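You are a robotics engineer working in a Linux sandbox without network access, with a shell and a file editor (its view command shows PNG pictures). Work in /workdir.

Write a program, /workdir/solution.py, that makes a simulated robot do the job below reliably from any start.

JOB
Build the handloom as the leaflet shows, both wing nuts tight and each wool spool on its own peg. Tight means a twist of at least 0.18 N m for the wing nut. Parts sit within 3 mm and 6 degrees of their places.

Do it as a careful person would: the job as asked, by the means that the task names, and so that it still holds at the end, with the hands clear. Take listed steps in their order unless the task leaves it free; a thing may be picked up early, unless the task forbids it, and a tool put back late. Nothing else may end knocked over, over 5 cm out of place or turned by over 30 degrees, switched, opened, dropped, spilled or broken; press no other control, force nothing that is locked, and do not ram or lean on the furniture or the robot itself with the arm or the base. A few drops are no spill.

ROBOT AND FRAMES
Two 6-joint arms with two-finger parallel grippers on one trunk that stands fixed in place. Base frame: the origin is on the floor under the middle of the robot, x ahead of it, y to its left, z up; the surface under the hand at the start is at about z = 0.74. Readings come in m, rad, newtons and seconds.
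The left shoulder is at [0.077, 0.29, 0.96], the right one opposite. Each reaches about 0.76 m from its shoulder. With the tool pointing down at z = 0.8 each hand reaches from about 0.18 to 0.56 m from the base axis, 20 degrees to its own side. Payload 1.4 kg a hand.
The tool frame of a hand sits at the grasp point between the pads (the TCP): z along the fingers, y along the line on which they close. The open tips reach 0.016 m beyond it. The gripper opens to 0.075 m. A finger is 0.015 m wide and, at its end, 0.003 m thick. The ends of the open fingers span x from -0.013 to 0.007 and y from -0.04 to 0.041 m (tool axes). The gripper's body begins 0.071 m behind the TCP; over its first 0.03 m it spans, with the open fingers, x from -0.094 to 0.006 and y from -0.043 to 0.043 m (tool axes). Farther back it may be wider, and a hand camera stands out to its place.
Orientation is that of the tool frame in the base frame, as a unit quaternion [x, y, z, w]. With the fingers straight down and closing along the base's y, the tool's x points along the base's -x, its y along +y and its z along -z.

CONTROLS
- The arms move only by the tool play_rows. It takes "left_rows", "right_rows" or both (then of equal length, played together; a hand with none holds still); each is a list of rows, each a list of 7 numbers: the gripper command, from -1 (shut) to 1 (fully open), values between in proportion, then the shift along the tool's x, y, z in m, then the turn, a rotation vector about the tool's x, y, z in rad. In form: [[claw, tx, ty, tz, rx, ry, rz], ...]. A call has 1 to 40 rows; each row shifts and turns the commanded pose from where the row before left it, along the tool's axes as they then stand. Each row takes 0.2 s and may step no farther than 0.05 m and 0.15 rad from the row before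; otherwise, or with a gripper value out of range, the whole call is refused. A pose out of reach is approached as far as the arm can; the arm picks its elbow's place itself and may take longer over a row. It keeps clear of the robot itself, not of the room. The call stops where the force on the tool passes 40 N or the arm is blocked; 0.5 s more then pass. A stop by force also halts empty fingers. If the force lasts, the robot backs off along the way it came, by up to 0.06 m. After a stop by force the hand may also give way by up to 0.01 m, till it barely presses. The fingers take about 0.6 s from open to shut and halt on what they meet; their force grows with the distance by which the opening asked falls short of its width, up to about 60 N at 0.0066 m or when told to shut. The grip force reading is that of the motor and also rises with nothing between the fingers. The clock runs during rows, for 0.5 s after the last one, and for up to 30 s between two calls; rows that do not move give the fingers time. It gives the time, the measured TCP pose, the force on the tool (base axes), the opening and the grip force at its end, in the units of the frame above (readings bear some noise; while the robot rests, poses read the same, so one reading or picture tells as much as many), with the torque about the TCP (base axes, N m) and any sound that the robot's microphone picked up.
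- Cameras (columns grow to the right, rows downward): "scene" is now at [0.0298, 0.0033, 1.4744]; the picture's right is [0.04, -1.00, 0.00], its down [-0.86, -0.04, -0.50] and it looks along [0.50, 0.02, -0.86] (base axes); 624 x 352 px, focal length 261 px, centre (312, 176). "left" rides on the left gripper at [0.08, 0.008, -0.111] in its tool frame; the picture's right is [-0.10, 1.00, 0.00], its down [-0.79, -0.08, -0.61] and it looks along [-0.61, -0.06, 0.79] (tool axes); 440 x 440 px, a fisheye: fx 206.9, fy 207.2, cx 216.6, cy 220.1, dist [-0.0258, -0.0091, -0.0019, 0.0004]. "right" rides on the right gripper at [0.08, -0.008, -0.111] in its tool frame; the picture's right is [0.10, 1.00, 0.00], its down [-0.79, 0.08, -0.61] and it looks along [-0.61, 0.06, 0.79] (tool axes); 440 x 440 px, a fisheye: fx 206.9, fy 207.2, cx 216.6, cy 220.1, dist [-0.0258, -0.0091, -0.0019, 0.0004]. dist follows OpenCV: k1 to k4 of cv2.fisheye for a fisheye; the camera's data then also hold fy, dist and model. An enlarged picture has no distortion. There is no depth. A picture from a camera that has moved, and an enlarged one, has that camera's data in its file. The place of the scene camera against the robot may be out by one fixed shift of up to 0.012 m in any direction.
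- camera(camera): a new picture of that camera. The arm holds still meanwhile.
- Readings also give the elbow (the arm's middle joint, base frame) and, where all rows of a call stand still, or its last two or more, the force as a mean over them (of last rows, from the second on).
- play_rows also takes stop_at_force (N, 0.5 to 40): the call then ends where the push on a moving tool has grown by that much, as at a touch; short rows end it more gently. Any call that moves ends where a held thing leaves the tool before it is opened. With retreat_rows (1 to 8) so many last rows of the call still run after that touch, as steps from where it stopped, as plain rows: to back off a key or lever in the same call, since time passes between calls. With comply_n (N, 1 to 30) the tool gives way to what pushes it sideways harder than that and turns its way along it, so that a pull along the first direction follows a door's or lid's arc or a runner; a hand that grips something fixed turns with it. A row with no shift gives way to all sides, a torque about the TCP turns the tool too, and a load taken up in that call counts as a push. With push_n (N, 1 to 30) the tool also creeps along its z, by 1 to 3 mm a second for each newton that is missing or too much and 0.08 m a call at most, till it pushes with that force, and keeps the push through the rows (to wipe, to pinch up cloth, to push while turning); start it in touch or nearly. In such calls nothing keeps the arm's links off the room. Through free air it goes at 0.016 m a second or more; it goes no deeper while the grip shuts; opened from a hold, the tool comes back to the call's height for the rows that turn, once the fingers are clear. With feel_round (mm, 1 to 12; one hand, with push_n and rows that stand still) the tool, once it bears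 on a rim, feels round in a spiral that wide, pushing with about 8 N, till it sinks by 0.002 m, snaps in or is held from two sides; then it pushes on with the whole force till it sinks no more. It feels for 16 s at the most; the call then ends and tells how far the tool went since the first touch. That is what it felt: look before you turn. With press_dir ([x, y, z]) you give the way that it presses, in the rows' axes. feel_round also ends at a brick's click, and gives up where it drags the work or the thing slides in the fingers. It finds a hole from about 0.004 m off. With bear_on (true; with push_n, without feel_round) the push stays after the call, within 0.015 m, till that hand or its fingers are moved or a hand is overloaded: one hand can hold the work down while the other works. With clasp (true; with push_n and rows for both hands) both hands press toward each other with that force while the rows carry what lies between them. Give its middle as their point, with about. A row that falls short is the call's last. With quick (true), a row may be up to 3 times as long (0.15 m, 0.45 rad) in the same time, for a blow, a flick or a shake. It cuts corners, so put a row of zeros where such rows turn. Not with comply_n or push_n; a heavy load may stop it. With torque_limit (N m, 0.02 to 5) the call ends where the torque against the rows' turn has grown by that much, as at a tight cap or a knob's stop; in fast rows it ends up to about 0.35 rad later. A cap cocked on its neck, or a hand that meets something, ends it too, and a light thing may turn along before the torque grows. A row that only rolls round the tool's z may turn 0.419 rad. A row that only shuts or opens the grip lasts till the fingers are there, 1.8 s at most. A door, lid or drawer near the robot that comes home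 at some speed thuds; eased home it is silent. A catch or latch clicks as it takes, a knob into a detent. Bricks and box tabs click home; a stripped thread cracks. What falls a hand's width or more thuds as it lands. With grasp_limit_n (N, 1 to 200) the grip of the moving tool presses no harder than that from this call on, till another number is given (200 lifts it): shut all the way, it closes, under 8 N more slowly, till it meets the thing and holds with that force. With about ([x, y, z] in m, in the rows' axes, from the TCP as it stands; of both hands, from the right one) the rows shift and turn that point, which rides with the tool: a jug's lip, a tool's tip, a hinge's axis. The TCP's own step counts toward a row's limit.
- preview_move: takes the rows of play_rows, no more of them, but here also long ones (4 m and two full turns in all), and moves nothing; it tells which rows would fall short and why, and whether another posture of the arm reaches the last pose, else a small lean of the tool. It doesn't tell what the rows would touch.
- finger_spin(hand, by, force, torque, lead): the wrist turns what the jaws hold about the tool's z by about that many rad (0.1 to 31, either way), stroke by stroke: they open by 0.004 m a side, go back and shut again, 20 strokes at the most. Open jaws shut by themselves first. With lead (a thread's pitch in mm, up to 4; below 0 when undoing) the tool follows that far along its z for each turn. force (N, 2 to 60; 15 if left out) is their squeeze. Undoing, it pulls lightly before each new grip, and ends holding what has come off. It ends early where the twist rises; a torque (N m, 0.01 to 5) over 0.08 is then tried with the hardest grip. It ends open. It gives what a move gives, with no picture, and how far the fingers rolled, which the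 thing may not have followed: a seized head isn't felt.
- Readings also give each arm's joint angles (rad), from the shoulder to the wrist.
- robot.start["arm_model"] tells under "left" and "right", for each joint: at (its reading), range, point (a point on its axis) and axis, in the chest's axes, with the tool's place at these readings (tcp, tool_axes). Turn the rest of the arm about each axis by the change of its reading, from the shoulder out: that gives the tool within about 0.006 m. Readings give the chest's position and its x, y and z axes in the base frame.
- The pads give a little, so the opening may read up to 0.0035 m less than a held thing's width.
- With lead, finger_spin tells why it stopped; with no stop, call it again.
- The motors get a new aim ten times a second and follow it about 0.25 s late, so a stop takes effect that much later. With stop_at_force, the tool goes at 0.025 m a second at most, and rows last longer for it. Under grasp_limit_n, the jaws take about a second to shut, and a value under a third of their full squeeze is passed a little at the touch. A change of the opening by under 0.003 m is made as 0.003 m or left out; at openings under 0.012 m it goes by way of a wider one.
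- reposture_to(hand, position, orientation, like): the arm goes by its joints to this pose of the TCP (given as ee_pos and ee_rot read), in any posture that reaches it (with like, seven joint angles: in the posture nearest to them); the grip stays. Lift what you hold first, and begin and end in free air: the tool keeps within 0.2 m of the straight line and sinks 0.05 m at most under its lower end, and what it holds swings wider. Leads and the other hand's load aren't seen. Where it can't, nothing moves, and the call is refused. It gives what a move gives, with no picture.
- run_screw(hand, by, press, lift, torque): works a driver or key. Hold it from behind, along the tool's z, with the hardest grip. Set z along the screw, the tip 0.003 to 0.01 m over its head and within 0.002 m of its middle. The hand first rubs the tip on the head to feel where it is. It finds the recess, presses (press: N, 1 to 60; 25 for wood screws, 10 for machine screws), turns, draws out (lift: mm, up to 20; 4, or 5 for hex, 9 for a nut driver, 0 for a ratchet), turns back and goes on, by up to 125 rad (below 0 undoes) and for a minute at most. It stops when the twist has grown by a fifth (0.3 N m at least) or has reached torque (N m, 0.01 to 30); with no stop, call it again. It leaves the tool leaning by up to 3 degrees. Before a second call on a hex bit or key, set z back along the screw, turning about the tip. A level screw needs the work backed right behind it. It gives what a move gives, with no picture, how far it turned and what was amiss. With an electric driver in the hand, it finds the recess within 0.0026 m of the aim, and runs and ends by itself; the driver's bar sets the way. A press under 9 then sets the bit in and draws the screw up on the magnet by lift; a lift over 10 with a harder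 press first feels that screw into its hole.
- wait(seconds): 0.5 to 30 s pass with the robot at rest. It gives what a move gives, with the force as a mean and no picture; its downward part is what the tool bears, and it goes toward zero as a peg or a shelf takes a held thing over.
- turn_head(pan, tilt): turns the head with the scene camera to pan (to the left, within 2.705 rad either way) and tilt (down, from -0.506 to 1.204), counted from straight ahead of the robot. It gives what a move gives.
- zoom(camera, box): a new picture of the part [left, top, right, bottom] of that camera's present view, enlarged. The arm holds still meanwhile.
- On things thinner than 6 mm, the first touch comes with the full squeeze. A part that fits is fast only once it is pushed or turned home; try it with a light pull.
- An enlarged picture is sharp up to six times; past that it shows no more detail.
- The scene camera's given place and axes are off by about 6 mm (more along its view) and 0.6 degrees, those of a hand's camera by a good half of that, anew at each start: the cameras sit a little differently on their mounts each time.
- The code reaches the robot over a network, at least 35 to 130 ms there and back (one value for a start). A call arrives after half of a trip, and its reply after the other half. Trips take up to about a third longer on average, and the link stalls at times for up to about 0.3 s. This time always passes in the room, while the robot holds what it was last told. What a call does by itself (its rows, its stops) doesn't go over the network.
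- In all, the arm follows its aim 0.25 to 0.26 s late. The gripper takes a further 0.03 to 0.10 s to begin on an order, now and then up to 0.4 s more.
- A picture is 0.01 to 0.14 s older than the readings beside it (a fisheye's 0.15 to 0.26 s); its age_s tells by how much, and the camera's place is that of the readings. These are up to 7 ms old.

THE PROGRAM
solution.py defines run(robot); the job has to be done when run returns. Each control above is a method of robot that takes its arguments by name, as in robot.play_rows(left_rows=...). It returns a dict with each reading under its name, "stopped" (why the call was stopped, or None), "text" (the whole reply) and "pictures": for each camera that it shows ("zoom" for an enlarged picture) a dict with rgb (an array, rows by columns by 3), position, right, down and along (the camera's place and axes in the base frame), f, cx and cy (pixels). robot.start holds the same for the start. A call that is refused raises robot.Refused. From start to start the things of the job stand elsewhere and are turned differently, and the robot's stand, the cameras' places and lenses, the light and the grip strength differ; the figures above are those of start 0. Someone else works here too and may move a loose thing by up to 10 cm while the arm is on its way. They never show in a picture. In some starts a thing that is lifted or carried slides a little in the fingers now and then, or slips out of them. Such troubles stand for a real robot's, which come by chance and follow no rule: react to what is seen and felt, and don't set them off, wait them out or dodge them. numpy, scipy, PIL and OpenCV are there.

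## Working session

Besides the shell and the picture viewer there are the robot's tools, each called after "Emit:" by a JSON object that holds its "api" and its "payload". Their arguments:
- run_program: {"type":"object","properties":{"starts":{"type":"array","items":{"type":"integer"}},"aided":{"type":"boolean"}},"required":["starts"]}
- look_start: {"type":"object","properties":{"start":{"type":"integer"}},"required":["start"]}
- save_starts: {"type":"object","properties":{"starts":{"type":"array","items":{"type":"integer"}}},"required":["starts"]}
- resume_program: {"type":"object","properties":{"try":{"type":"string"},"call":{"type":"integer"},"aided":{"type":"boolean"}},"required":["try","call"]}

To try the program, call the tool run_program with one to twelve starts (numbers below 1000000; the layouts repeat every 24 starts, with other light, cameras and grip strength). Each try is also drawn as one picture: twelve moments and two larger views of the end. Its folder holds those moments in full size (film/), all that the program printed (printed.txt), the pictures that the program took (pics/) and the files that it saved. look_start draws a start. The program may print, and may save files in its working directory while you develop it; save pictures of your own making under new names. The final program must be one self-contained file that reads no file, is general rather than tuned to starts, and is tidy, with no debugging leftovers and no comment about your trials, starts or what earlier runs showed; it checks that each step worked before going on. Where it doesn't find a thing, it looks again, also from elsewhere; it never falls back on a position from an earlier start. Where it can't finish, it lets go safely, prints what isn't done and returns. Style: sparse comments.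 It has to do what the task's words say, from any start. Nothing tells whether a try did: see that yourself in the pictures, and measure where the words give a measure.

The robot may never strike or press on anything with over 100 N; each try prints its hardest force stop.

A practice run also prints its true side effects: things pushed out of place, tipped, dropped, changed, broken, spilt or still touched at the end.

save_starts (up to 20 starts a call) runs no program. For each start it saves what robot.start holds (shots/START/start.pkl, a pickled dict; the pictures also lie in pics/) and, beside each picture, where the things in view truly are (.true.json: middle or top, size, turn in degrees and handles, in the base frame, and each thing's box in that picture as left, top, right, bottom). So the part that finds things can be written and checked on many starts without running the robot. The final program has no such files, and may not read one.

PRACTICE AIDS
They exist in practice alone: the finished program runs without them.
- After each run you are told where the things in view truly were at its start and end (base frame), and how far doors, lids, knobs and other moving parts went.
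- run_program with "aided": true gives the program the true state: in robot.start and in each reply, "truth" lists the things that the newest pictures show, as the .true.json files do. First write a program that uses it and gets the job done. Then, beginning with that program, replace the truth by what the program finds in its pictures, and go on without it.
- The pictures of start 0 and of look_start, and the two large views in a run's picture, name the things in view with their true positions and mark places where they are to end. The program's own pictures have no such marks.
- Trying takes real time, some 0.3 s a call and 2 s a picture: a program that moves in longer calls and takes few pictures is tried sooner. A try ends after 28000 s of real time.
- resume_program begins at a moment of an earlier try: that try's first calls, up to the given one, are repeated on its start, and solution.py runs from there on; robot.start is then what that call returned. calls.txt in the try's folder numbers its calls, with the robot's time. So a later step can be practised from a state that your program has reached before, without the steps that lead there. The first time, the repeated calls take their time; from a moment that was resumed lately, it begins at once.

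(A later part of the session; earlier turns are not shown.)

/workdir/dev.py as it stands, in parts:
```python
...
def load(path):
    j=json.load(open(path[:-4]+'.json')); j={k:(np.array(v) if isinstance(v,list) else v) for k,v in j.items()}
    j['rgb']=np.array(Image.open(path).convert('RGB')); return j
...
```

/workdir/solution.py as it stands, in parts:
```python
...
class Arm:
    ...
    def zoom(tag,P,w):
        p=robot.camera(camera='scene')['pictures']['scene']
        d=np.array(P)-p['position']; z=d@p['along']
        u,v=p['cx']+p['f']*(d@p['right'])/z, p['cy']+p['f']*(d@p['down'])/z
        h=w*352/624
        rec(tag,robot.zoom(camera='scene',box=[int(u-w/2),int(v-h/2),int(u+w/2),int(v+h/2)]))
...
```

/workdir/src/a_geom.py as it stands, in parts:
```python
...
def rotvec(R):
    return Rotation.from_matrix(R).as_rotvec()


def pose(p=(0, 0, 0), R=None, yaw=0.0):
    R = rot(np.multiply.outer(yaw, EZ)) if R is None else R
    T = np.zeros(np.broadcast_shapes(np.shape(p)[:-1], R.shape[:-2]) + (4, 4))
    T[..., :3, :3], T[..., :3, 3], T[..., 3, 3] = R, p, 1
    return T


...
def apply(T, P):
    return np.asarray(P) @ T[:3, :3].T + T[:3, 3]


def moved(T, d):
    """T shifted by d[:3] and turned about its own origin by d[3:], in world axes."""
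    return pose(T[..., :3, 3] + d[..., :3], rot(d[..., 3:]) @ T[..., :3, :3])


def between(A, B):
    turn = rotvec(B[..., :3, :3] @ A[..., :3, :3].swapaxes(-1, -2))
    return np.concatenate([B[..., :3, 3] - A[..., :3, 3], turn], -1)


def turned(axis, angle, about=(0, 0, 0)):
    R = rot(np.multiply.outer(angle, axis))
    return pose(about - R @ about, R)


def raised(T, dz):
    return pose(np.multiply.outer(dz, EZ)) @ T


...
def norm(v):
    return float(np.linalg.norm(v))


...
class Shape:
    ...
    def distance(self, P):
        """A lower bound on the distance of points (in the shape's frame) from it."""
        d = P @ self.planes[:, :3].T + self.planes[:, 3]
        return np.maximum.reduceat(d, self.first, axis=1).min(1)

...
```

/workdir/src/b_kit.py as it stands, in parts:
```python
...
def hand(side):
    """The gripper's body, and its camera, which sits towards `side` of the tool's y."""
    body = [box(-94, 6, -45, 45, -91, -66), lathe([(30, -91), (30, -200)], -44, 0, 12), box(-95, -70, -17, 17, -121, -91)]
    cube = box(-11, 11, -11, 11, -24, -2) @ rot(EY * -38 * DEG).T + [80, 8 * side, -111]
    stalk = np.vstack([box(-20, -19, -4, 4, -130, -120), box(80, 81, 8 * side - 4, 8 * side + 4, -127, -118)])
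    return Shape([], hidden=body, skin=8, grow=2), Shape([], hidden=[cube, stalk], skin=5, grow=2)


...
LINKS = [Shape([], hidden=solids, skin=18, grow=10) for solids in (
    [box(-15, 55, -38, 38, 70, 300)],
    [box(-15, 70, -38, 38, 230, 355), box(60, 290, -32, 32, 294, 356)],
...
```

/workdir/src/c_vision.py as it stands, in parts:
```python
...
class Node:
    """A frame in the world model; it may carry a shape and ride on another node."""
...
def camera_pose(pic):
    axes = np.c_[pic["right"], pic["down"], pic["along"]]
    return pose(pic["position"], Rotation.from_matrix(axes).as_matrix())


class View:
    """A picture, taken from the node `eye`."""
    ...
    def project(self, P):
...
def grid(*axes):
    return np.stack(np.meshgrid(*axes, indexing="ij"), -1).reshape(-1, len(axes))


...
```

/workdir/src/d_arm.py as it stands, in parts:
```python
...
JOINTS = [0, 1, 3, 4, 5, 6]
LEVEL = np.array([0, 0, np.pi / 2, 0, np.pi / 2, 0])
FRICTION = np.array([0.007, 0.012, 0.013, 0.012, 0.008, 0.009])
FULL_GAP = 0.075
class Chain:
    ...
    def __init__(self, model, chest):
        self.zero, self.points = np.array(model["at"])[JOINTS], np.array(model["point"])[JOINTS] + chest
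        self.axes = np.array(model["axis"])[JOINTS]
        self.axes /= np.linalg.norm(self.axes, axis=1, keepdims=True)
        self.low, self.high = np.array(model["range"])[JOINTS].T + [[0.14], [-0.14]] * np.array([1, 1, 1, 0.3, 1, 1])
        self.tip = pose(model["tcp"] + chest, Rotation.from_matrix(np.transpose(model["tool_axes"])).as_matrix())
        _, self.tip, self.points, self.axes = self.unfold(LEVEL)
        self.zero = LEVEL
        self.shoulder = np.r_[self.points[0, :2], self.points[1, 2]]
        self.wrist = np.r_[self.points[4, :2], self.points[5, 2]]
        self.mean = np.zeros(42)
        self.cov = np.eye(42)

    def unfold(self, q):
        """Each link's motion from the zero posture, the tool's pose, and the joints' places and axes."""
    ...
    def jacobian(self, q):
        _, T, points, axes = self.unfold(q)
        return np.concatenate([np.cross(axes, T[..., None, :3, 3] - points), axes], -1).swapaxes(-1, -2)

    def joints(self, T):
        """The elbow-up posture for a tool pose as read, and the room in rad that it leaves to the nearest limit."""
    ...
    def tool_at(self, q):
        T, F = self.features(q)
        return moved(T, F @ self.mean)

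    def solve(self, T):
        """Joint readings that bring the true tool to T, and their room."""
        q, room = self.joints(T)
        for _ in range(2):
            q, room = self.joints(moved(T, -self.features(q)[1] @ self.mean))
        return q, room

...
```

View /workdir/v/a.png

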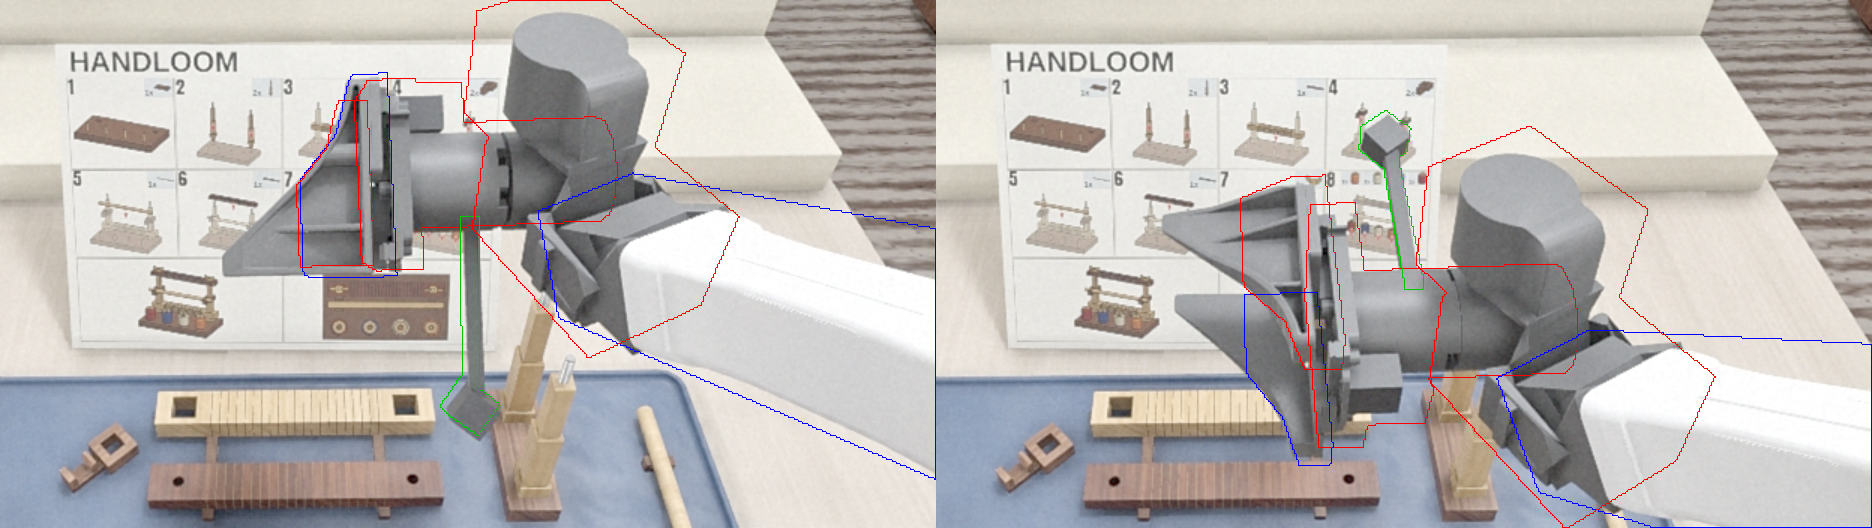

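```bash
cd /workdir; python3 - <<'EOF'
s=open('src/d_arm.py').read()
s=s.replace('''        _, self.tip, self.points, self.axes = self.unfold(LEVEL)
        self.zero = LEVEL
''','''        _, tip, self.points, axes = self.unfold(LEVEL)
        self.zero, self.axes, self.tip = LEVEL, np.rint(axes), pose(tip[:3, 3], np.rint(tip[:3, :3]))
        self.points[:, 1] = self.tip[1, 3] = self.points[0, 1]
''')
s+='''

class Setback(Exception):
    """A step did not go as planned."""


class Arm(Chain):
    def __init__(self, robot, side):
        start = robot.start
        super().__init__(start["arm_model"][side], np.array(start["chest position"]))
        self.robot, self.side, self.out = robot, side, 1 if side == "left" else -1
        self.q = np.array(start["arm_model"][side]["at"])[JOINTS]
        self.gap = start[side + "_finger_gap"]
        self.claw, self.held, self.trim, self.travel = 1.0, None, np.zeros(6), 0.0
        self.aim = self.unfold(self.q)[1]
        self.mount = inv(self.aim) @ camera_pose(start["pictures"][side])
        self.tool = Node("tool", self.aim)
        self.eye = Node("camera", self.aim @ self.mount, parent=self.tool)
        self.shell = hand(self.out)
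        self.body = [Node("arm", T, shape, self.tool) for shape, T, _ in self.pieces(self.q, self.gap)]
        self.tips = self.body[:2]

    def pieces(self, q, gap):
        """The arm's solids in postures q: shape, poses and the margin to keep round each."""
        links, T = self.unfold(q)[0], self.tool_at(q)
        jaws = {side: T @ pose(np.multiply.outer(side * gap / 2, EY)) for side in (1, -1)}
        return ([(FINGERS[side][k], jaws[side], 3 * k * MM) for k in (0, 1) for side in jaws]
                + [(shape, T, 3 * MM) for shape in self.shell]
                + [(shape, link @ pose(self.shoulder), 8 * MM) for shape, link in zip(LINKS, links[1:])])

    def update(self, q):
        self.travel += norm(q - self.q)
        self.q = q
        self.tool.T = self.tool_at(q)
        for node, (_, T, _) in zip(self.body, self.pieces(q, self.gap)):
            node.T = T

    def read(self, reply):
        self.gap = reply[self.side + "_finger_gap"]
        self.reply = reply
        T = pose(reply[self.side + "_ee_pos"], Rotation.from_quat(reply[self.side + "_ee_rot"]).as_matrix())
        self.update(self.joints(T)[0])
        return reply

    def play(self, aims, **options):
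        """Send the tool through poses, given as the arm reads them."""
        for first in range(0, len(aims), 40):
            rows = []
            for T in aims[first:first + 40]:
                step = inv(self.aim) @ T
                rows.append([self.claw] + step[:3, 3].tolist() + rotvec(step[:3, :3]).tolist())
                self.aim = T
            reply = self.read(self.robot.play_rows(**{self.side + "_rows": rows}, **options))
            if reply["stopped"]:
                self.aim, self.trim = self.unfold(self.q)[1], np.zeros(6)
                return reply["stopped"]
        return None

    def sweep_through(self, path, pace=1.0):
        """Follow postures in free air."""
        aims = []
        for a, b in zip(path, path[1:]):
            T = self.unfold(np.linspace(a, b, 9))[1]
            step = between(T[:-1], T[1:])
            most = max(np.linalg.norm(step[:, :3], axis=1).max() / 0.035, np.linalg.norm(step[:, 3:], axis=1).max() / 0.11)
            aims += list(self.unfold(np.linspace(a, b, int(8 * most / pace) + 2)[1:])[1])
        self.trim = np.zeros(6)
        why = self.play(self.line(aims[0], 0.03) + aims[1:] + aims[-1:] * 2)
        if why or abs(self.q - path[-1]).max() > 0.12:
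            raise Setback("the %s arm fell short: %s" % (self.side, why))

    def line(self, T, step, least=1):
        d = between(self.aim, T)
        n = max(least, int(max(norm(d[:3]) / step, norm(d[3:]) / min(8 * step, 0.12))) + 1)
        return list(moved(self.aim, np.linspace(0, d, n + 1)[1:]))

    def shiver(self, aims, sizes):
        """Add a to and fro of each joint, in units of its friction, so that it follows the mean of its aim."""
        J = self.jacobian(self.joints(aims[-1])[0])
        ways = grid([1], *[[1, -1]] * 5) * FRICTION @ J.T
        way = ways[np.linalg.norm(ways * [1, 1, 1, 0.1, 0.1, 0.1], axis=1).argmin()]
        return list(moved(np.array(aims), np.outer(sizes * (-1) ** np.arange(len(aims)), way)))

    def aim_for(self, T):
        q, room = self.solve(T)
        if room < -0.12:
            raise Setback("out of the %s arm's reach" % self.side)
        return moved(self.unfold(q)[1], self.trim)

    def glide(self, T, step=0.012, shiver=0.0, rest=8, **options):
        """Take the true tool straight to T; with a shiver, to within a millimetre."""
        goal = self.aim_for(T)
        aims = self.line(goal, step)
        if shiver:
            aims = self.shiver(aims + [goal] * rest, np.r_[np.full(len(aims), shiver), np.linspace(shiver, 0.6, rest)])
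        why = self.play(aims + [goal] * 2, **options)
        if why:
            raise Setback("the %s arm was stopped: %s" % (self.side, why))

    def jaws(self, gap, **options):
        self.claw = float(np.clip(2 * gap / FULL_GAP - 1, -1, 1))
        return self.play([self.aim] * 2, **options)

    def pictures(self, focus=None):
        """A view from the hand's camera, and an enlarged one round the focus points."""
        pic = self.robot.camera(camera=self.side)["pictures"][self.side]
        self.update(self.joints(camera_pose(pic) @ inv(self.mount))[0])
        views = [View(pic, self.eye)]
        if focus is not None:
            uv = views[0].project(focus).clip(40, 400)
            half = np.clip(np.ptp(uv, axis=0).max() / 2 + 10, 45, 120)
            middle = ((uv.min(0) + uv.max(0)) / 2).clip(25 + half, 415 - half)
            frame = np.r_[middle - half, middle + half].astype(int).tolist()
            views.append(View(self.robot.zoom(camera=self.side, box=frame)["pictures"]["zoom"], self.eye))
        return views
'''
open('src/d_arm.py','w').write(s)
EOF
cat > src/e_plan.py <<'EOF'


# ---------------------------------------------------------------- clearance, paths and grasps

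DOWN = pose(R=np.diag([-1.0, 1.0, -1.0]))
PAD = np.array([0.4, 0, 8.5]) * MM
BACK_OFF = 0.055


def clearances(pieces, obstacles, cap):
    """Distances, up to cap, by posture, piece and obstacle."""
    out = np.full((len(pieces[0][1]), len(pieces), len(obstacles)), cap)
    backs = inv(np.array([node.T for node in obstacles]))
    middles, halves = (np.array([getattr(node.shape, key) for node in obstacles]) for key in ("middle", "half"))
    for i, (shape, T, margin) in enumerate(pieces):
        rel = backs[:, None] @ T
        at = rel[..., :3, :3] @ shape.middle + rel[..., :3, 3] - middles[:, None]
        near = (abs(at) - abs(rel[..., :3, :3]) @ shape.half - halves[:, None]).max(-1) < cap + margin
        for j in np.flatnonzero(near.any(1)):
            for rows in np.array_split(np.flatnonzero(near[j]), near[j].sum() // 60 + 1):
                P = shape.skin @ rel[j, rows, :3, :3].swapaxes(1, 2) + rel[j, rows, None, :3, 3]
                close = (abs(P - middles[j]) < halves[j] + cap + margin).all(-1)
                d = np.full(close.shape, cap + margin)
                d[close] = obstacles[j].shape.distance(P[close])
                out[rows, i, j] = np.minimum(d.min(1) - margin, cap)
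    return out


def clearance(arm, Q, obstacles, cap=0.025):
    pieces = arm.pieces(Q, arm.gap)
    if arm.held:
        pieces.append((arm.held.shape, arm.tool_at(Q) @ arm.held.local, 0.0))
    return clearances(pieces, obstacles, cap).min((1, 2))


def route(arm, goal, obstacles):
    """Postures from the arm's to goal with free straight ways between them."""
    ends = np.array([arm.q, goal])
    tools = arm.tool_at(ends)
    spare = np.minimum(clearance(arm, ends, obstacles), 0.025)

    def free(Q):
        away = np.linalg.norm(arm.tool_at(Q)[:, None, :3, 3] - tools[:, :3, 3], axis=2)
        need = np.minimum(0.02, (spare - 0.3 * abs(spare) - MM + 0.12 * away).min(1))
        return clearance(arm, Q, obstacles) > need

    rng = np.random.default_rng(0)
    for count in (0, 40, 120, 300):
        share = rng.uniform(-0.3, 1.3, (4 * count, 1)).clip(0, 1)
        T = arm.tool_at(ends[0] + share * (ends[1] - ends[0]) + rng.normal(0, count / 1500, (4 * count, 6)))
        shift = rng.normal(0, 0.02 + count / 4000, (4 * count, 3)) + rng.uniform(0, 1, (4 * count, 1)) * [-0.04, 0, 0.16]
        Q, room = arm.solve(pose(shift) @ T) if count else (ends[:0], np.zeros(0))
        Q = Q[room > 0][:count]
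        Q = np.vstack([ends, Q[free(Q)] if len(Q) else Q])
        length = np.linalg.norm((Q[:, None] - Q) * [1, 1, 1, 0.6, 0.5, 0.3], axis=2) + 0.08
        checked = set()
        for _ in range(120):
            cost, before = dijkstra(length, indices=1, return_predecessors=True)
            if not np.isfinite(cost[0]):
                break
            path = [0]
            while path[-1] != 1:
                path.append(before[path[-1]])
            for a, b in zip(path, path[1:]):
                if (a, b) not in checked and not free(np.linspace(Q[a], Q[b], int(length[a, b] / 0.025) + 2)[1:-1]).all():
                    length[a, b] = length[b, a] = np.inf
                    break
                checked.add((a, b))
            else:
                return Q[path]
    raise Setback("no free way for the %s arm" % arm.side)


class Grasps:
    """Tool poses in a part's frame, with the width between the pads and a cost."""

    def __init__(self, *families):
        rows = [(pose(np.array(point) * MM, yaw=yaw * DEG) @ turned(EY, -lean * DEG) @ DOWN @ pose(-PAD), width * MM, cost)
                for family in families for point, yaw, lean, width, cost in family]
        self.T, self.width, self.cost = (np.array(column) for column in zip(*rows))


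def backed(T, way, distance):
    """Tool poses drawn back along the fingers (way 0), upward (1) or between the two."""
    d = way * EZ - (1 - way) * T[..., :3, 2]
    return pose(d / np.linalg.norm(d, axis=-1, keepdims=True) * distance) @ T


def rate(arm, tools, widths, part, height, obstacles, spare=0.012):
    """Cost of each tool pose for taking or leaving the part, which goes straight up or down by height; and the way in."""
    def toll(alive, T, gaps, things):
        cost = np.full(len(tools), np.inf)
        rows = np.flatnonzero(alive)
        if len(rows):
            Q, room = arm.solve(T[rows].reshape(-1, 4, 4))
            room = room.reshape(len(rows), -1).min(1)
            Q, rows, room = Q.reshape(len(rows), -1, 6)[room > 0], rows[room > 0], room[room > 0]
        if len(rows):
            d = clearances(arm.pieces(Q.reshape(-1, 6), np.repeat(gaps[rows], Q.shape[1])), things, 0.012)
            d = d.reshape(len(rows), Q.shape[1], -1).min(1)
            crowd = ((1 - d / 0.012) ** 4).sum(1)
            cost[rows] = np.where(d.min(1) > 1.2 * MM, 2 * np.maximum(1 - room / 0.3, 0) ** 2 + 2 * crowd, np.inf)
        return cost

    rises = np.linspace(0, height, int(height / 0.02) + 2)
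    alive = (tools[:, 2, 2] < -0.2) & (arm.joints(tools)[1] > -0.15) & (arm.joints(raised(tools, height))[1] > -0.15)
    alive = np.isfinite(toll(alive, tools[:, None], widths + spare, obstacles + [part]))
    shut = toll(alive, raised(tools[:, None], rises), widths, obstacles)
    ways = np.array([toll(np.isfinite(shut), np.stack([backed(tools, way, BACK_OFF * k) for k in (0, 0.3, 0.65, 1)], 1),
                          widths + spare, obstacles + [part]) + 0.1 * way for way in (0, 1)])
    return (shut + ways.min(0)) / 2, ways.argmin(0)
EOF
cat > /tmp/p.py <<'EOF'
from dev import *
class R: pass
def truth_world(things):
    S=SHAPES;rod=[t for t in things if 'rod' in t['name']][0];b=np.array(rod['centre'])-[0.075,-0.319,0.015]
    tray=Node('tray',pose(b+[0.075,0,-0.006]),S['tray'])
    W=dict(tray=tray,rim=Node('rim',tray.T,S['rim'],tray),base=Node('base',pose(b),S['base']),leaflet=Node('leaflet',pose(b+[0.285,0.015,-0.006]),S['leaflet']),stand=Node('stand',np.eye(4),STAND),table=Node('table',np.eye(4),TABLETOP))
    P=[]
    for t in things:
        n=t['name'];x,y,z=t['centre'];a=(t['yaw']+90)*DEG;z0=t['foot_top_z'][0]
        k=[k for k in ('post','lower beam','top beam','bracket','rod','spool','nut') if k in n]
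        if not k: continue
        k=k[0];T=pose((x,y,z if k=='rod' else z0),yaw=a-(np.pi/2 if k=='nut' else 0))
        if k=='bracket':T=T@pose((0.017,0,0))
        node=Node(n,T,S[k]);node.kind=k;P.append(node)
    return W,P
def shot_things(s):
    th={}
    for c in ['scene','left','right']:
        for t in json.load(open(f'shots/{s}/pics/000_{c}.true.json'))['things']: th[(t['name'],tuple(t['centre']))]=t
    return list(th.values())
leans=np.arange(-20,66,7.5)
def low(z,lean): return z+2.4*abs(np.sin(2*lean*DEG))
GR={'post':Grasps([((0,0,150),0,l,15,abs(l-25)/100) for l in np.arange(-20,81,10)]),
 'lower beam':Grasps([((0,y,low(9,l)),a,l,34,(y/90)**2) for y in range(-105,106,15) for a in (90,-90) for l in leans]),
 'top beam':Grasps([((0,y,low(6,l)),a,l,34,(y/90)**2) for y in range(-75,76,25) for a in (90,-90) for l in leans]),
 'bracket':Grasps([((0,0,low(8,l)),a,l,32,0) for a in (0,180) for l in leans],[((-47,0,low(10,l)),a,l,16,1) for a in (0,180) for l in leans]),
 'rod':Grasps([((0,y,low(-1,l)),90,l,14,(y/70)**2) for y in range(-60,61,20) for l in leans]),
 'spool':Grasps([((0,0,z),0,l,35.4,abs(z-30)/40) for z in (28,36) for l in leans]),
 'nut':Grasps([((0,0,low(7.6,l)),0,l,17,0) for l in leans])}
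yaws=lambda n:turned(EZ,np.arange(n)*2*np.pi/n)
one=np.eye(4)[None]
mis=np.array([0,7,-7,14,-14,21,-21])
PICK={'post':(yaws(4),0),'lower beam':(turned(EY,mis*DEG,np.array([0,0,0.011])),(mis/12)**2),'top beam':(turned(EY,mis*DEG,np.array([0,0,0.008])),(mis/12)**2),'bracket':(one,0),'rod':((turned(EY,np.arange(-3,4)*15*DEG)[:,None]@yaws(2)).reshape(-1,4,4),0),'spool':(yaws(24),0),'nut':(yaws(2),0)}
PUT=dict(PICK,**{'lower beam':(one,0),'top beam':(one,0),'nut':(yaws(24),0)})
SL=[('post',(40,100,4),30),('post',(40,-100,4),30),('lower beam',(40,0,38),174),('bracket',(40,-100,108),104),('bracket',(40,100,108),104),('rod',(5,0,121),30),('top beam',(40,0,172),40),('nut',(40,100,202),10),('nut',(40,-100,202),10)]+[('spool',(-47,y,24),42) for y in (-99,-33,33,99)]
def best(arm,k,part,T,table,h,obs):
    V,c=table[k];G=GR[k];tools=((T@V)[:,None]@G.T).reshape(-1,4,4)
    cost,way=rate(arm,tools,np.tile(G.width,len(V)),Node('p',T,part.shape),h,obs)
    cost=cost.reshape(len(V),-1)+np.reshape(c,(-1,1))
    return cost.min(0),cost.argmin(0)
if __name__=='__main__':
  for s in map(int,sys.argv[1:]):
    r=R();r.start=pickle.load(open(f'shots/{s}/start.pkl','rb'));arms=[Arm(r,h) for h in ('left','right')]
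    W,P=truth_world(shot_things(s));todo=list(P);print('== start',s,W['base'].p);t0=time.time()
    for k,g,h in SL:
        goal=W['base'].T@pose(np.array(g)*MM);res=[];cands=[p for p in todo if p.kind==k]
        if k=='spool':cands=[p for p in cands if {-99:'orange',-33:'cream',33:'blue',99:'red'}[g[1]] in p.name]
        if not cands: print('missing',k);continue
        info=[]
        for arm in arms:
            put=None
            for p in cands:
                obs=list(W.values())+[n for n in P if n is not p]
                if put is None: put=best(arm,k,p,goal,PUT,h*MM,obs)
                pick=best(arm,k,p,p.T,PICK,0.04,obs);tot=pick[0]+put[0]+GR[k].cost;i=tot.argmin()
                res.append((tot[i],arm.side,p,i,pick[1][i],put[1][i],pick[0][i],put[0][i]));info.append('%s %.1f/%.1f'%(arm.side[0],pick[0].min(),put[0].min()))
        c,side,p,i,a,b,ca,cb=min(res,key=lambda x:x[0]);G=GR[k].T[i]
        if np.isfinite(c):
            if c>2.5 or k=='lower beam':print('  %-10s %4d %s cost %.1f (%.1f %.1f) at %s z-dir %s v%d %d'%(k,g[1],side,c,ca,cb,(apply(G,PAD)*1e3).round(),G[:3,2],a,b))
        else: print('  %-10s %4d NONE'%(k,g[1]),info)
        p.T=goal;todo.remove(p)
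    print('  %.0f s'%(time.time()-t0))
EOF
./py /tmp/p.py 0 3 14
```

```text
== start 0 [0.33 0.01 0.75]
  post        100 NONE ['l inf/0.2', 'l inf/0.2', 'r 0.2/inf', 'r inf/inf']
  lower beam    0 NONE ['l 2.8/inf', 'r 5.5/inf']
  bracket    -100 NONE ['l inf/inf', 'l inf/inf', 'r inf/0.1', 'r inf/0.1']
  bracket     100 NONE ['l inf/0.2', 'r inf/inf']
  top beam      0 NONE ['l inf/0.3', 'r inf/0.4']
  nut         100 NONE ['l inf/0.3', 'l inf/0.3', 'r 2.5/inf', 'r 2.9/inf']
  nut        -100 right cost 3.2 (2.9 0.3) at [ 0.  0. 10.] z-dir [ 0.54  0.   -0.84] v1 1
  spool       -99 NONE ['l 0.1/inf', 'r inf/2.0']
  spool       -33 NONE ['l inf/1.3', 'r inf/0.7']
  spool        99 left cost 4.4 (1.3 3.0) at [ 0.  0. 36.] z-dir [ 0.64  0.   -0.77] v0 21
  10 s
== start 3 [0.44 0.05 0.75]
  post        100 NONE ['l inf/0.5', 'l inf/0.5', 'r inf/inf', 'r inf/inf']
  post       -100 NONE ['l inf/inf', 'r inf/inf']
  lower beam    0 NONE ['l 4.3/inf', 'r 4.1/inf']
  bracket    -100 NONE ['l inf/inf', 'l inf/inf', 'r inf/inf', 'r inf/inf']
  bracket     100 NONE ['l inf/0.2', 'r inf/inf']
  rod           0 left cost 6.0 (4.3 1.0) at [  0. -60.   1.] z-dir [ 0.    0.74 -0.68] v11 1
  top beam      0 NONE ['l 2.6/inf', 'r 3.0/inf']
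  nut         100 NONE ['l inf/0.3', 'l inf/0.3', 'r inf/inf', 'r inf/inf']
  nut        -100 NONE ['l inf/inf', 'r inf/0.6']
  spool       -99 NONE ['l inf/inf', 'r 2.7/inf']
  spool       -33 NONE ['l inf/inf', 'r inf/inf']
  spool        33 NONE ['l 0.2/inf', 'r 2.5/inf']
  7 s
== start 14 [0.38 0.06 0.75]
  post        100 NONE ['l inf/0.2', 'l inf/0.2', 'r 1.0/inf', 'r inf/inf']
  post       -100 NONE ['l inf/inf', 'r inf/0.6']
  lower beam    0 NONE ['l 3.2/inf', 'r 3.2/inf']
  bracket    -100 NONE ['l inf/inf', 'l inf/inf', 'r inf/0.6', 'r inf/0.6']
  bracket     100 NONE ['l inf/0.1', 'r inf/inf']
  rod           0 left cost 3.3 (2.4 0.6) at [  0. -40.   1.] z-dir [ 0.    0.82 -0.57] v9 3
  top beam      0 NONE ['l 3.7/inf', 'r 3.2/inf']
  nut         100 NONE ['l inf/0.3', 'l inf/0.3', 'r inf/inf', 'r inf/inf']
  nut        -100 NONE ['l inf/0.9', 'r inf/0.3']
  spool       -99 NONE ['l 2.5/inf', 'r inf/0.7']
  spool        33 NONE ['l inf/0.3', 'r inf/inf']
  spool        99 NONE ['l inf/0.2', 'r inf/2.9']
  8 s
```

```bash
cd /workdir; sed -i 's/\[box(-15, 55, -38, 38, 70, 300)\]/[box(-15, 55, -38, 38, 140, 300)]/' src/b_kit.py; ./py /tmp/p.py 0 3 14 1
```

```text
== start 0 [0.33 0.01 0.75]
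  lower beam    0 right cost 2.4 (0.2 0.8) at [   0. -105.   11.] z-dir [ 0.    0.82 -0.57] v0 0
  bracket     100 NONE ['l 0.7/0.1', 'r inf/0.3']
  18 s
== start 3 [0.44 0.05 0.75]
  lower beam    0 right cost 5.7 (3.5 0.8) at [   0. -105.   11.] z-dir [ 0.    0.82 -0.57] v4 0
  bracket     100 left cost 3.5 (2.3 0.2) at [-47.   0.  12.] z-dir [ 0.42  0.   -0.91] v0 0
  nut         100 right cost 3.2 (2.1 1.1) at [ 0.  0. 10.] z-dir [ 0.74  0.   -0.68] v1 2
  nut        -100 right cost 2.8 (2.5 0.3) at [ 0.  0. 10.] z-dir [ 0.64  0.   -0.77] v0 1
  16 s
== start 14 [0.38 0.06 0.75]
  lower beam    0 right cost 2.8 (0.6 0.8) at [   0. -105.   11.] z-dir [ 0.    0.82 -0.57] v0 0
  nut        -100 NONE ['l inf/0.3', 'r inf/0.3']
  16 s
== start 1 [ 0.43 -0.09  0.75]
  lower beam    0 left cost 5.6 (3.4 0.8) at [  0. 105.  11.] z-dir [ 0.   -0.82 -0.57] v4 0
  bracket    -100 right cost 2.9 (1.8 0.1) at [-47.   0.  12.] z-dir [ 0.74  0.   -0.68] v0 0
  bracket     100 NONE ['l 0.8/0.1', 'r inf/0.1']
  16 s
```

```bash
cd /workdir; ls; wc -l src/*; cat src/a_geom.py src/b_kit.py
```

```text
__pycache__
dev.py
dimfit.py
kin.py
mont.py
mos
mosaic.py
old
pics
py
runs
shots
solution.py
src
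start0
tab.py
v
  170 src/a_geom.py
   81 src/b_kit.py
  232 src/c_vision.py
  222 src/d_arm.py
  111 src/e_plan.py
  816 total
import itertools

import cv2
import numpy as np
from scipy.sparse.csgraph import dijkstra
from scipy.spatial import ConvexHull
from scipy.spatial.transform import Rotation

MM = 1e-3
DEG = np.pi / 180
EX, EY, EZ = np.eye(3)


# ---------------------------------------------------------------- poses

def skew(v):
    return np.cross(np.eye(3), np.asarray(v, float)[..., None, :])


def rot(v):
    a = np.linalg.norm(v, axis=-1)[..., None, None] + 1e-12
    K = skew(v) / a
    return np.eye(3) + np.sin(a) * K + (1 - np.cos(a)) * K @ K


def rotvec(R):
    return Rotation.from_matrix(R).as_rotvec()


def pose(p=(0, 0, 0), R=None, yaw=0.0):
    R = rot(np.multiply.outer(yaw, EZ)) if R is None else R
    T = np.zeros(np.broadcast_shapes(np.shape(p)[:-1], R.shape[:-2]) + (4, 4))
    T[..., :3, :3], T[..., :3, 3], T[..., 3, 3] = R, p, 1
    return T


def inv(T):
    R = T[..., :3, :3].swapaxes(-1, -2)
    return pose(-(R @ T[..., :3, 3:])[..., 0], R)


def apply(T, P):
    return np.asarray(P) @ T[:3, :3].T + T[:3, 3]


def moved(T, d):
    """T shifted by d[:3] and turned about its own origin by d[3:], in world axes."""
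    return pose(T[..., :3, 3] + d[..., :3], rot(d[..., 3:]) @ T[..., :3, :3])


def between(A, B):
    turn = rotvec(B[..., :3, :3] @ A[..., :3, :3].swapaxes(-1, -2))
    return np.concatenate([B[..., :3, 3] - A[..., :3, 3], turn], -1)


def turned(axis, angle, about=(0, 0, 0)):
    R = rot(np.multiply.outer(angle, axis))
    return pose(about - R @ about, R)


def raised(T, dz):
    return pose(np.multiply.outer(dz, EZ)) @ T


def yaw_of(T):
    return np.arctan2(T[1, 0], T[0, 0])


def tilt_of(T):
    return np.arccos(np.clip(T[2, 2], -1, 1))


def wrap(a, period=2 * np.pi):
    return (a + period / 2) % period - period / 2


def norm(v):
    return float(np.linalg.norm(v))


# ---------------------------------------------------------------- shapes (sizes in mm)

def box(x0, x1, y0, y1, z0, z1):
    return np.array(list(itertools.product((x0, x1), (y0, y1), (z0, z1))), float)


def square(side, z0, z1):
    return box(-side / 2, side / 2, -side / 2, side / 2, z0, z1)


def lathe(profile, x=0.0, y=0.0, n=24):
    a = np.arange(n) * 2 * np.pi / n
    return np.vstack([np.c_[x + r * np.cos(a), y + r * np.sin(a), np.full(n, z)] for r, z in profile])


def pierced(x0, x1, y0, y1, z0, z1, hx, hys, side):
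    """A slab with square holes in a row along y, as boxes."""
    h = side / 2
    cuts = [y0] + [y + s for y in hys for s in (-h, h)] + [y1]
    return ([box(x0, hx - h, y0, y1, z0, z1), box(hx + h, x1, y0, y1, z0, z1)]
            + [box(hx - h, hx + h, a, b, z0, z1) for a, b in zip(cuts[::2], cuts[1::2])])


class Shape:
    """A union of convex solids, with points along the edges that a camera can see."""

    def __init__(self, solids, rims=(), step=1.5, hidden=(), skin=None, grow=0.0):
        planes, edges, faces = [], [], []
        for k, pts in enumerate(list(solids) + list(hidden)):
            hull = ConvexHull(pts * MM)
            eq = hull.equations
            planes.append(eq[np.unique(eq.round(5) + 0.0, axis=0, return_index=True)[1]])
            faces += list(hull.points[hull.simplices])
            for i, near in enumerate(hull.neighbors if k < len(solids) else ()):
                for j in near:
                    if j > i and eq[i, :3] @ eq[j, :3] < 0.9999:
                        a, b = hull.points[np.intersect1d(hull.simplices[i], hull.simplices[j])]
                        edges.append((a, b, eq[i, :3], eq[j, :3]))
        for x, y, z, r, up in rims:
            ring = lathe([(r, z)], x, y) * MM
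            edges += [(a, b, up * EZ, up * EZ) for a, b in zip(ring, np.roll(ring, 1, 0))]
        self.planes, self.grow = np.vstack(planes), grow * MM
        self.first = np.cumsum([0] + [len(p) for p in planes[:-1]])
        self.corners = np.vstack(list(solids) + list(hidden)) * MM
        self.middle = (self.corners.min(0) + self.corners.max(0)) / 2
        self.half = self.corners.max(0) - self.middle
        self.radius = np.linalg.norm(self.corners - self.middle, axis=1).max()
        if skin:
            self.skin = self.cover(faces, skin * MM)
        rows = []
        for a, b, n1, n2 in edges:
            n = max(1, round(norm(b - a) / (step * MM)))
            rows += [np.r_[a + (b - a) * (i + 0.5) / n, (b - a) / n, n1, n2] for i in range(n)]
        P, T, N1, N2 = np.split(np.array(rows).reshape(-1, 12), 4, axis=1)
        cos = (N1 * N2).sum(1)
        rim = cos > 0.9999
        side1, side2, beyond = (self.distance(P + d * 2e-4) < 0 for d in (N1 - N2, N2 - N1, N1 + N2))
        keep = rim | ~(side1 | side2 | beyond)
        self.P, self.T, self.N1, self.N2 = P[keep], T[keep], N1[keep], N2[keep]
        self.rim, self.sharp = rim[keep], cos[keep] < 0.6
        self.rank = np.arange(len(self.P)) * 0.6180339887 % 1

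    def cover(self, faces, step):
        """Points about a step apart all over the faces."""
        P = [self.corners]
        for face in faces:
            n = int(2 * np.ptp(face, axis=0).max() / step) + 1
            a, b = np.array(np.triu_indices(n + 1)) / n
            P.append(np.c_[a, b - a, 1 - b] @ face)
        P = np.vstack(P)
        P = P[np.unique(np.rint((P - self.middle) / step), axis=0, return_index=True)[1]]
        return P[self.distance(P) > -0.5 * MM]

    def distance(self, P):
        """A lower bound on the distance of points (in the shape's frame) from it."""
        d = P @ self.planes[:, :3].T + self.planes[:, 3]
        return np.maximum.reduceat(d, self.first, axis=1).min(1)

    def hides(self, eye, P, grow=0.0):
        d = P - eye
        t = np.clip(d @ (self.middle - eye) / (d * d).sum(1), 0, 1)
        near = np.flatnonzero(np.linalg.norm(eye + t[:, None] * d - self.middle, axis=1) < self.radius + grow)
        out = np.zeros(len(P), bool)
        if len(near):
            rate = d[near] @ self.planes[:, :3].T
            t = (grow - self.planes[:, :3] @ eye - self.planes[:, 3]) / np.where(abs(rate) < 1e-12, 1e-12, rate)
            enter = np.maximum.reduceat(np.where(rate < 0, t, 0), self.first, axis=1)
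            leave = np.minimum.reduceat(np.where(rate >= 0, t, 1), self.first, axis=1)
            out[near] = (enter < leave).any(1)
        return out


# ---------------------------------------------------------------- the kit
# Each part's frame has z up and x away from the robot, as it stands in the finished loom.

TABLE, FLOOR = 0.74, 0.746
D = dict(base_h=24, sock_x=40, sock_y=100, sock=16.5, peg_x=-47, peg_y0=33, peg_y1=99, peg_r=4,
         tenon=15.5, tenon_h=20, collar_h=34, mid=20, mid_h=104, top=15, top_h=168, stud_r=4,
         low_hole=22.4, top_hole=5, br_x=15, br_h=16, br_hole=16.5, br_w=8, br_floor=6, br_p0=21, br_p1=26,
         br_p2=44, br_p3=50, br_c=3, sp_r=17.7, sp_r2=14.5, sp_f=13.5, sp_z=42, sp_z2=48, sp_hole=4.2,
         nut_r=8.5, nut_h=10, nut_hole=4, w_c=13.5, w_z=12, w_a=9.5, w_b=5.5, w_ang=52, w_t=1.5,
         hx0=25, hx1=145, hy=-200.5, hw=22, hh=27, rim_x=170, rim_y=365, rim_z=9, rim_r=5,
         bat_x0=28, bat_x1=140, bat_y=75, bat_w=5, bat_h=14, sad_x=78, sad_y=-319, sad_w=14, sad_l=5, sad_h=16)


def make_shapes(D):
    d = type("D", (), D)
    S = {}
    pegs = [-d.peg_y1, -d.peg_y0, d.peg_y0, d.peg_y1]
    S["base"] = Shape(pierced(-75, 75, -135, 135, 0, d.base_h, d.sock_x, (-d.sock_y, d.sock_y), d.sock)
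                      + [lathe([(d.peg_r, d.base_h), (d.peg_r, 54.5), (d.peg_r - 1.5, 56)], d.peg_x, y) for y in pegs])
    S["post"] = Shape([square(d.tenon, 0, d.tenon_h), square(26, d.tenon_h, d.collar_h), square(d.mid, d.collar_h, d.mid_h),
                       square(d.top, d.mid_h, d.top_h), lathe([(d.stud_r, d.top_h), (d.stud_r, 197), (3, 198)])], skin=4)
    S["lower beam"] = Shape(pierced(-17, 17, -125, 125, 0, 22, 0, (-d.sock_y, d.sock_y), d.low_hole), skin=6)
    S["top beam"] = Shape([box(-17, 17, -125, 125, 0, 16)], [(0, y, 16, d.top_hole, 1) for y in (-d.sock_y, d.sock_y)], skin=6)
    prongs = [np.vstack([box(-a, -b, -d.br_w, d.br_w, d.br_floor, 21 - d.br_c), box(-a, -b - (a - b) / 2 * -1, -d.br_w, d.br_w, d.br_floor, 21)])
              for a, b in ((d.br_p0, d.br_p1), (d.br_p3, d.br_p2))]
    S["bracket"] = Shape(pierced(-d.br_x, d.br_x, -16, 16, 0, d.br_h, 0, (0,), d.br_hole)
                         + [box(-d.br_p3, -d.br_x, -d.br_w, d.br_w, 0, d.br_floor)] + prongs, step=1, skin=4)
    S["rod"] = Shape([lathe([(6, -125), (7, -124), (7, 124), (6, 125)])[:, [1, 2, 0]]], skin=5)
    S["spool"] = Shape([lathe([(d.sp_r2, 50 - d.sp_z2), (d.sp_r, 50 - d.sp_z), (d.sp_r, d.sp_z), (d.sp_r2, d.sp_z2)], n=32),
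                        lathe([(d.sp_f, 0), (d.sp_f, 50)], n=32)], [(0, 0, 50, d.sp_hole, 1)], step=1, skin=5)
    a = np.arange(16) * np.pi / 8
    oval = np.c_[d.w_a * np.cos(a), d.w_b * np.sin(a)] @ rot(EZ * d.w_ang * DEG)[:2, :2].T + [d.w_c, d.w_z]
    wing = np.vstack([np.c_[oval[:, 0], np.full(16, y), oval[:, 1]] for y in (-d.w_t, d.w_t)])
    S["nut"] = Shape([lathe([(d.nut_r, 0), (d.nut_r, d.nut_h)]), wing, wing * [-1, 1, 1]], [(0, 0, d.nut_h, d.nut_hole, 1)], step=1, skin=3)
    bar = lambda h: lathe([(d.rim_r, -h), (d.rim_r, h)], n=16)
    S["tray"] = Shape([box(d.hx0, d.hx1, d.hy - d.hw, d.hy + d.hw, 6, d.hh)]
                      + [box(d.bat_x0, d.bat_x1, y - d.bat_w, y + d.bat_w, 6, d.bat_h) for y in (-d.bat_y, d.bat_y)]
                      + [box(x - d.sad_l, x + d.sad_l, d.sad_y - d.sad_w, d.sad_y + d.sad_w, 6, d.sad_h) for x in (-d.sad_x, d.sad_x)], step=2)
    S["rim"] = Shape([bar(335)[:, [0, 2, 1]] + [x, 0, d.rim_z] for x in (-d.rim_x, d.rim_x)]
                     + [bar(140)[:, [2, 0, 1]] + [0, y, d.rim_z] for y in (-d.rim_y, d.rim_y)], step=5,
                     hidden=[box(-172, 172, -367, 367, 0, 6)] + [box(x - 12, x + 12, y - 12, y + 12, 0, 13) for x in (-160, 160) for y in (-355, 355)])
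    slope = rot(EY * 30 * DEG)
    S["leaflet"] = Shape([box(0, 2, -211, 211, 3, 303) @ slope.T, box(-0.6, 0, -163, -38.5, 14, 82.5) @ slope.T], step=3,
                         hidden=[np.vstack([box(20, 195, -205, 205, 0, 1), box(150, 151, -205, 205, 240, 241)])])
    return S


SHAPES = make_shapes(D)


# ---------------------------------------------------------------- the robot's shape

def finger(side):
    def section(z, x, inner, outer, taper=0.0):
        return np.array([[6.2 - (z - 14) / 55, inner, z], [6.2 - (z - 14) / 55, outer, z],
                         [x, inner * 0.65, z], [x, outer - taper, z]]) * [1, side, 1]

    cuts = [section(14, -5.3, 0, 2.8, 1.1), section(-12.5, -29, 1.4, 7.2, 0.9), section(-28, -43, 2.7, 13.3, 0.7),
            section(-48, -66, 4, 25), section(-56, -94, 4, 29), section(-74, -94, 4, 29)]
    pieces = [np.vstack(pair) for pair in zip(cuts, cuts[1:])]
    return (Shape(pieces[:2], step=0.7, skin=2.5, grow=0.8), Shape([], hidden=pieces[2:], skin=7, grow=2))


def hand(side):
    """The gripper's body, and its camera, which sits towards `side` of the tool's y."""
    body = [box(-94, 6, -45, 45, -91, -66), lathe([(30, -91), (30, -200)], -44, 0, 12), box(-95, -70, -17, 17, -121, -91)]
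    cube = box(-11, 11, -11, 11, -24, -2) @ rot(EY * -38 * DEG).T + [80, 8 * side, -111]
    stalk = np.vstack([box(-20, -19, -4, 4, -130, -120), box(80, 81, 8 * side - 4, 8 * side + 4, -127, -118)])
    return Shape([], hidden=body, skin=8, grow=2), Shape([], hidden=[cube, stalk], skin=5, grow=2)


# Upper arm, forearm and wrist, from the shoulder, with the upper arm upright and the rest level.
LINKS = [Shape([], hidden=solids, skin=18, grow=10) for solids in (
    [box(-15, 55, -38, 38, 140, 300)],
    [box(-15, 70, -38, 38, 230, 355), box(60, 290, -32, 32, 294, 356)],
    [box(240, 345, -38, 38, 290, 358), box(295, 373, -33, 33, 355, 422)])]
FINGERS = {side: finger(side) for side in (1, -1)}
STAND = Shape([], hidden=[box(-300, 160, -425, 425, 700, 893)] + [lathe([(68, 880), (68, 1010)], 60, y, 12) for y in (-300, 300)])
TABLETOP = Shape([], hidden=[box(150, 1000, -800, 800, 700, TABLE / MM)])
```

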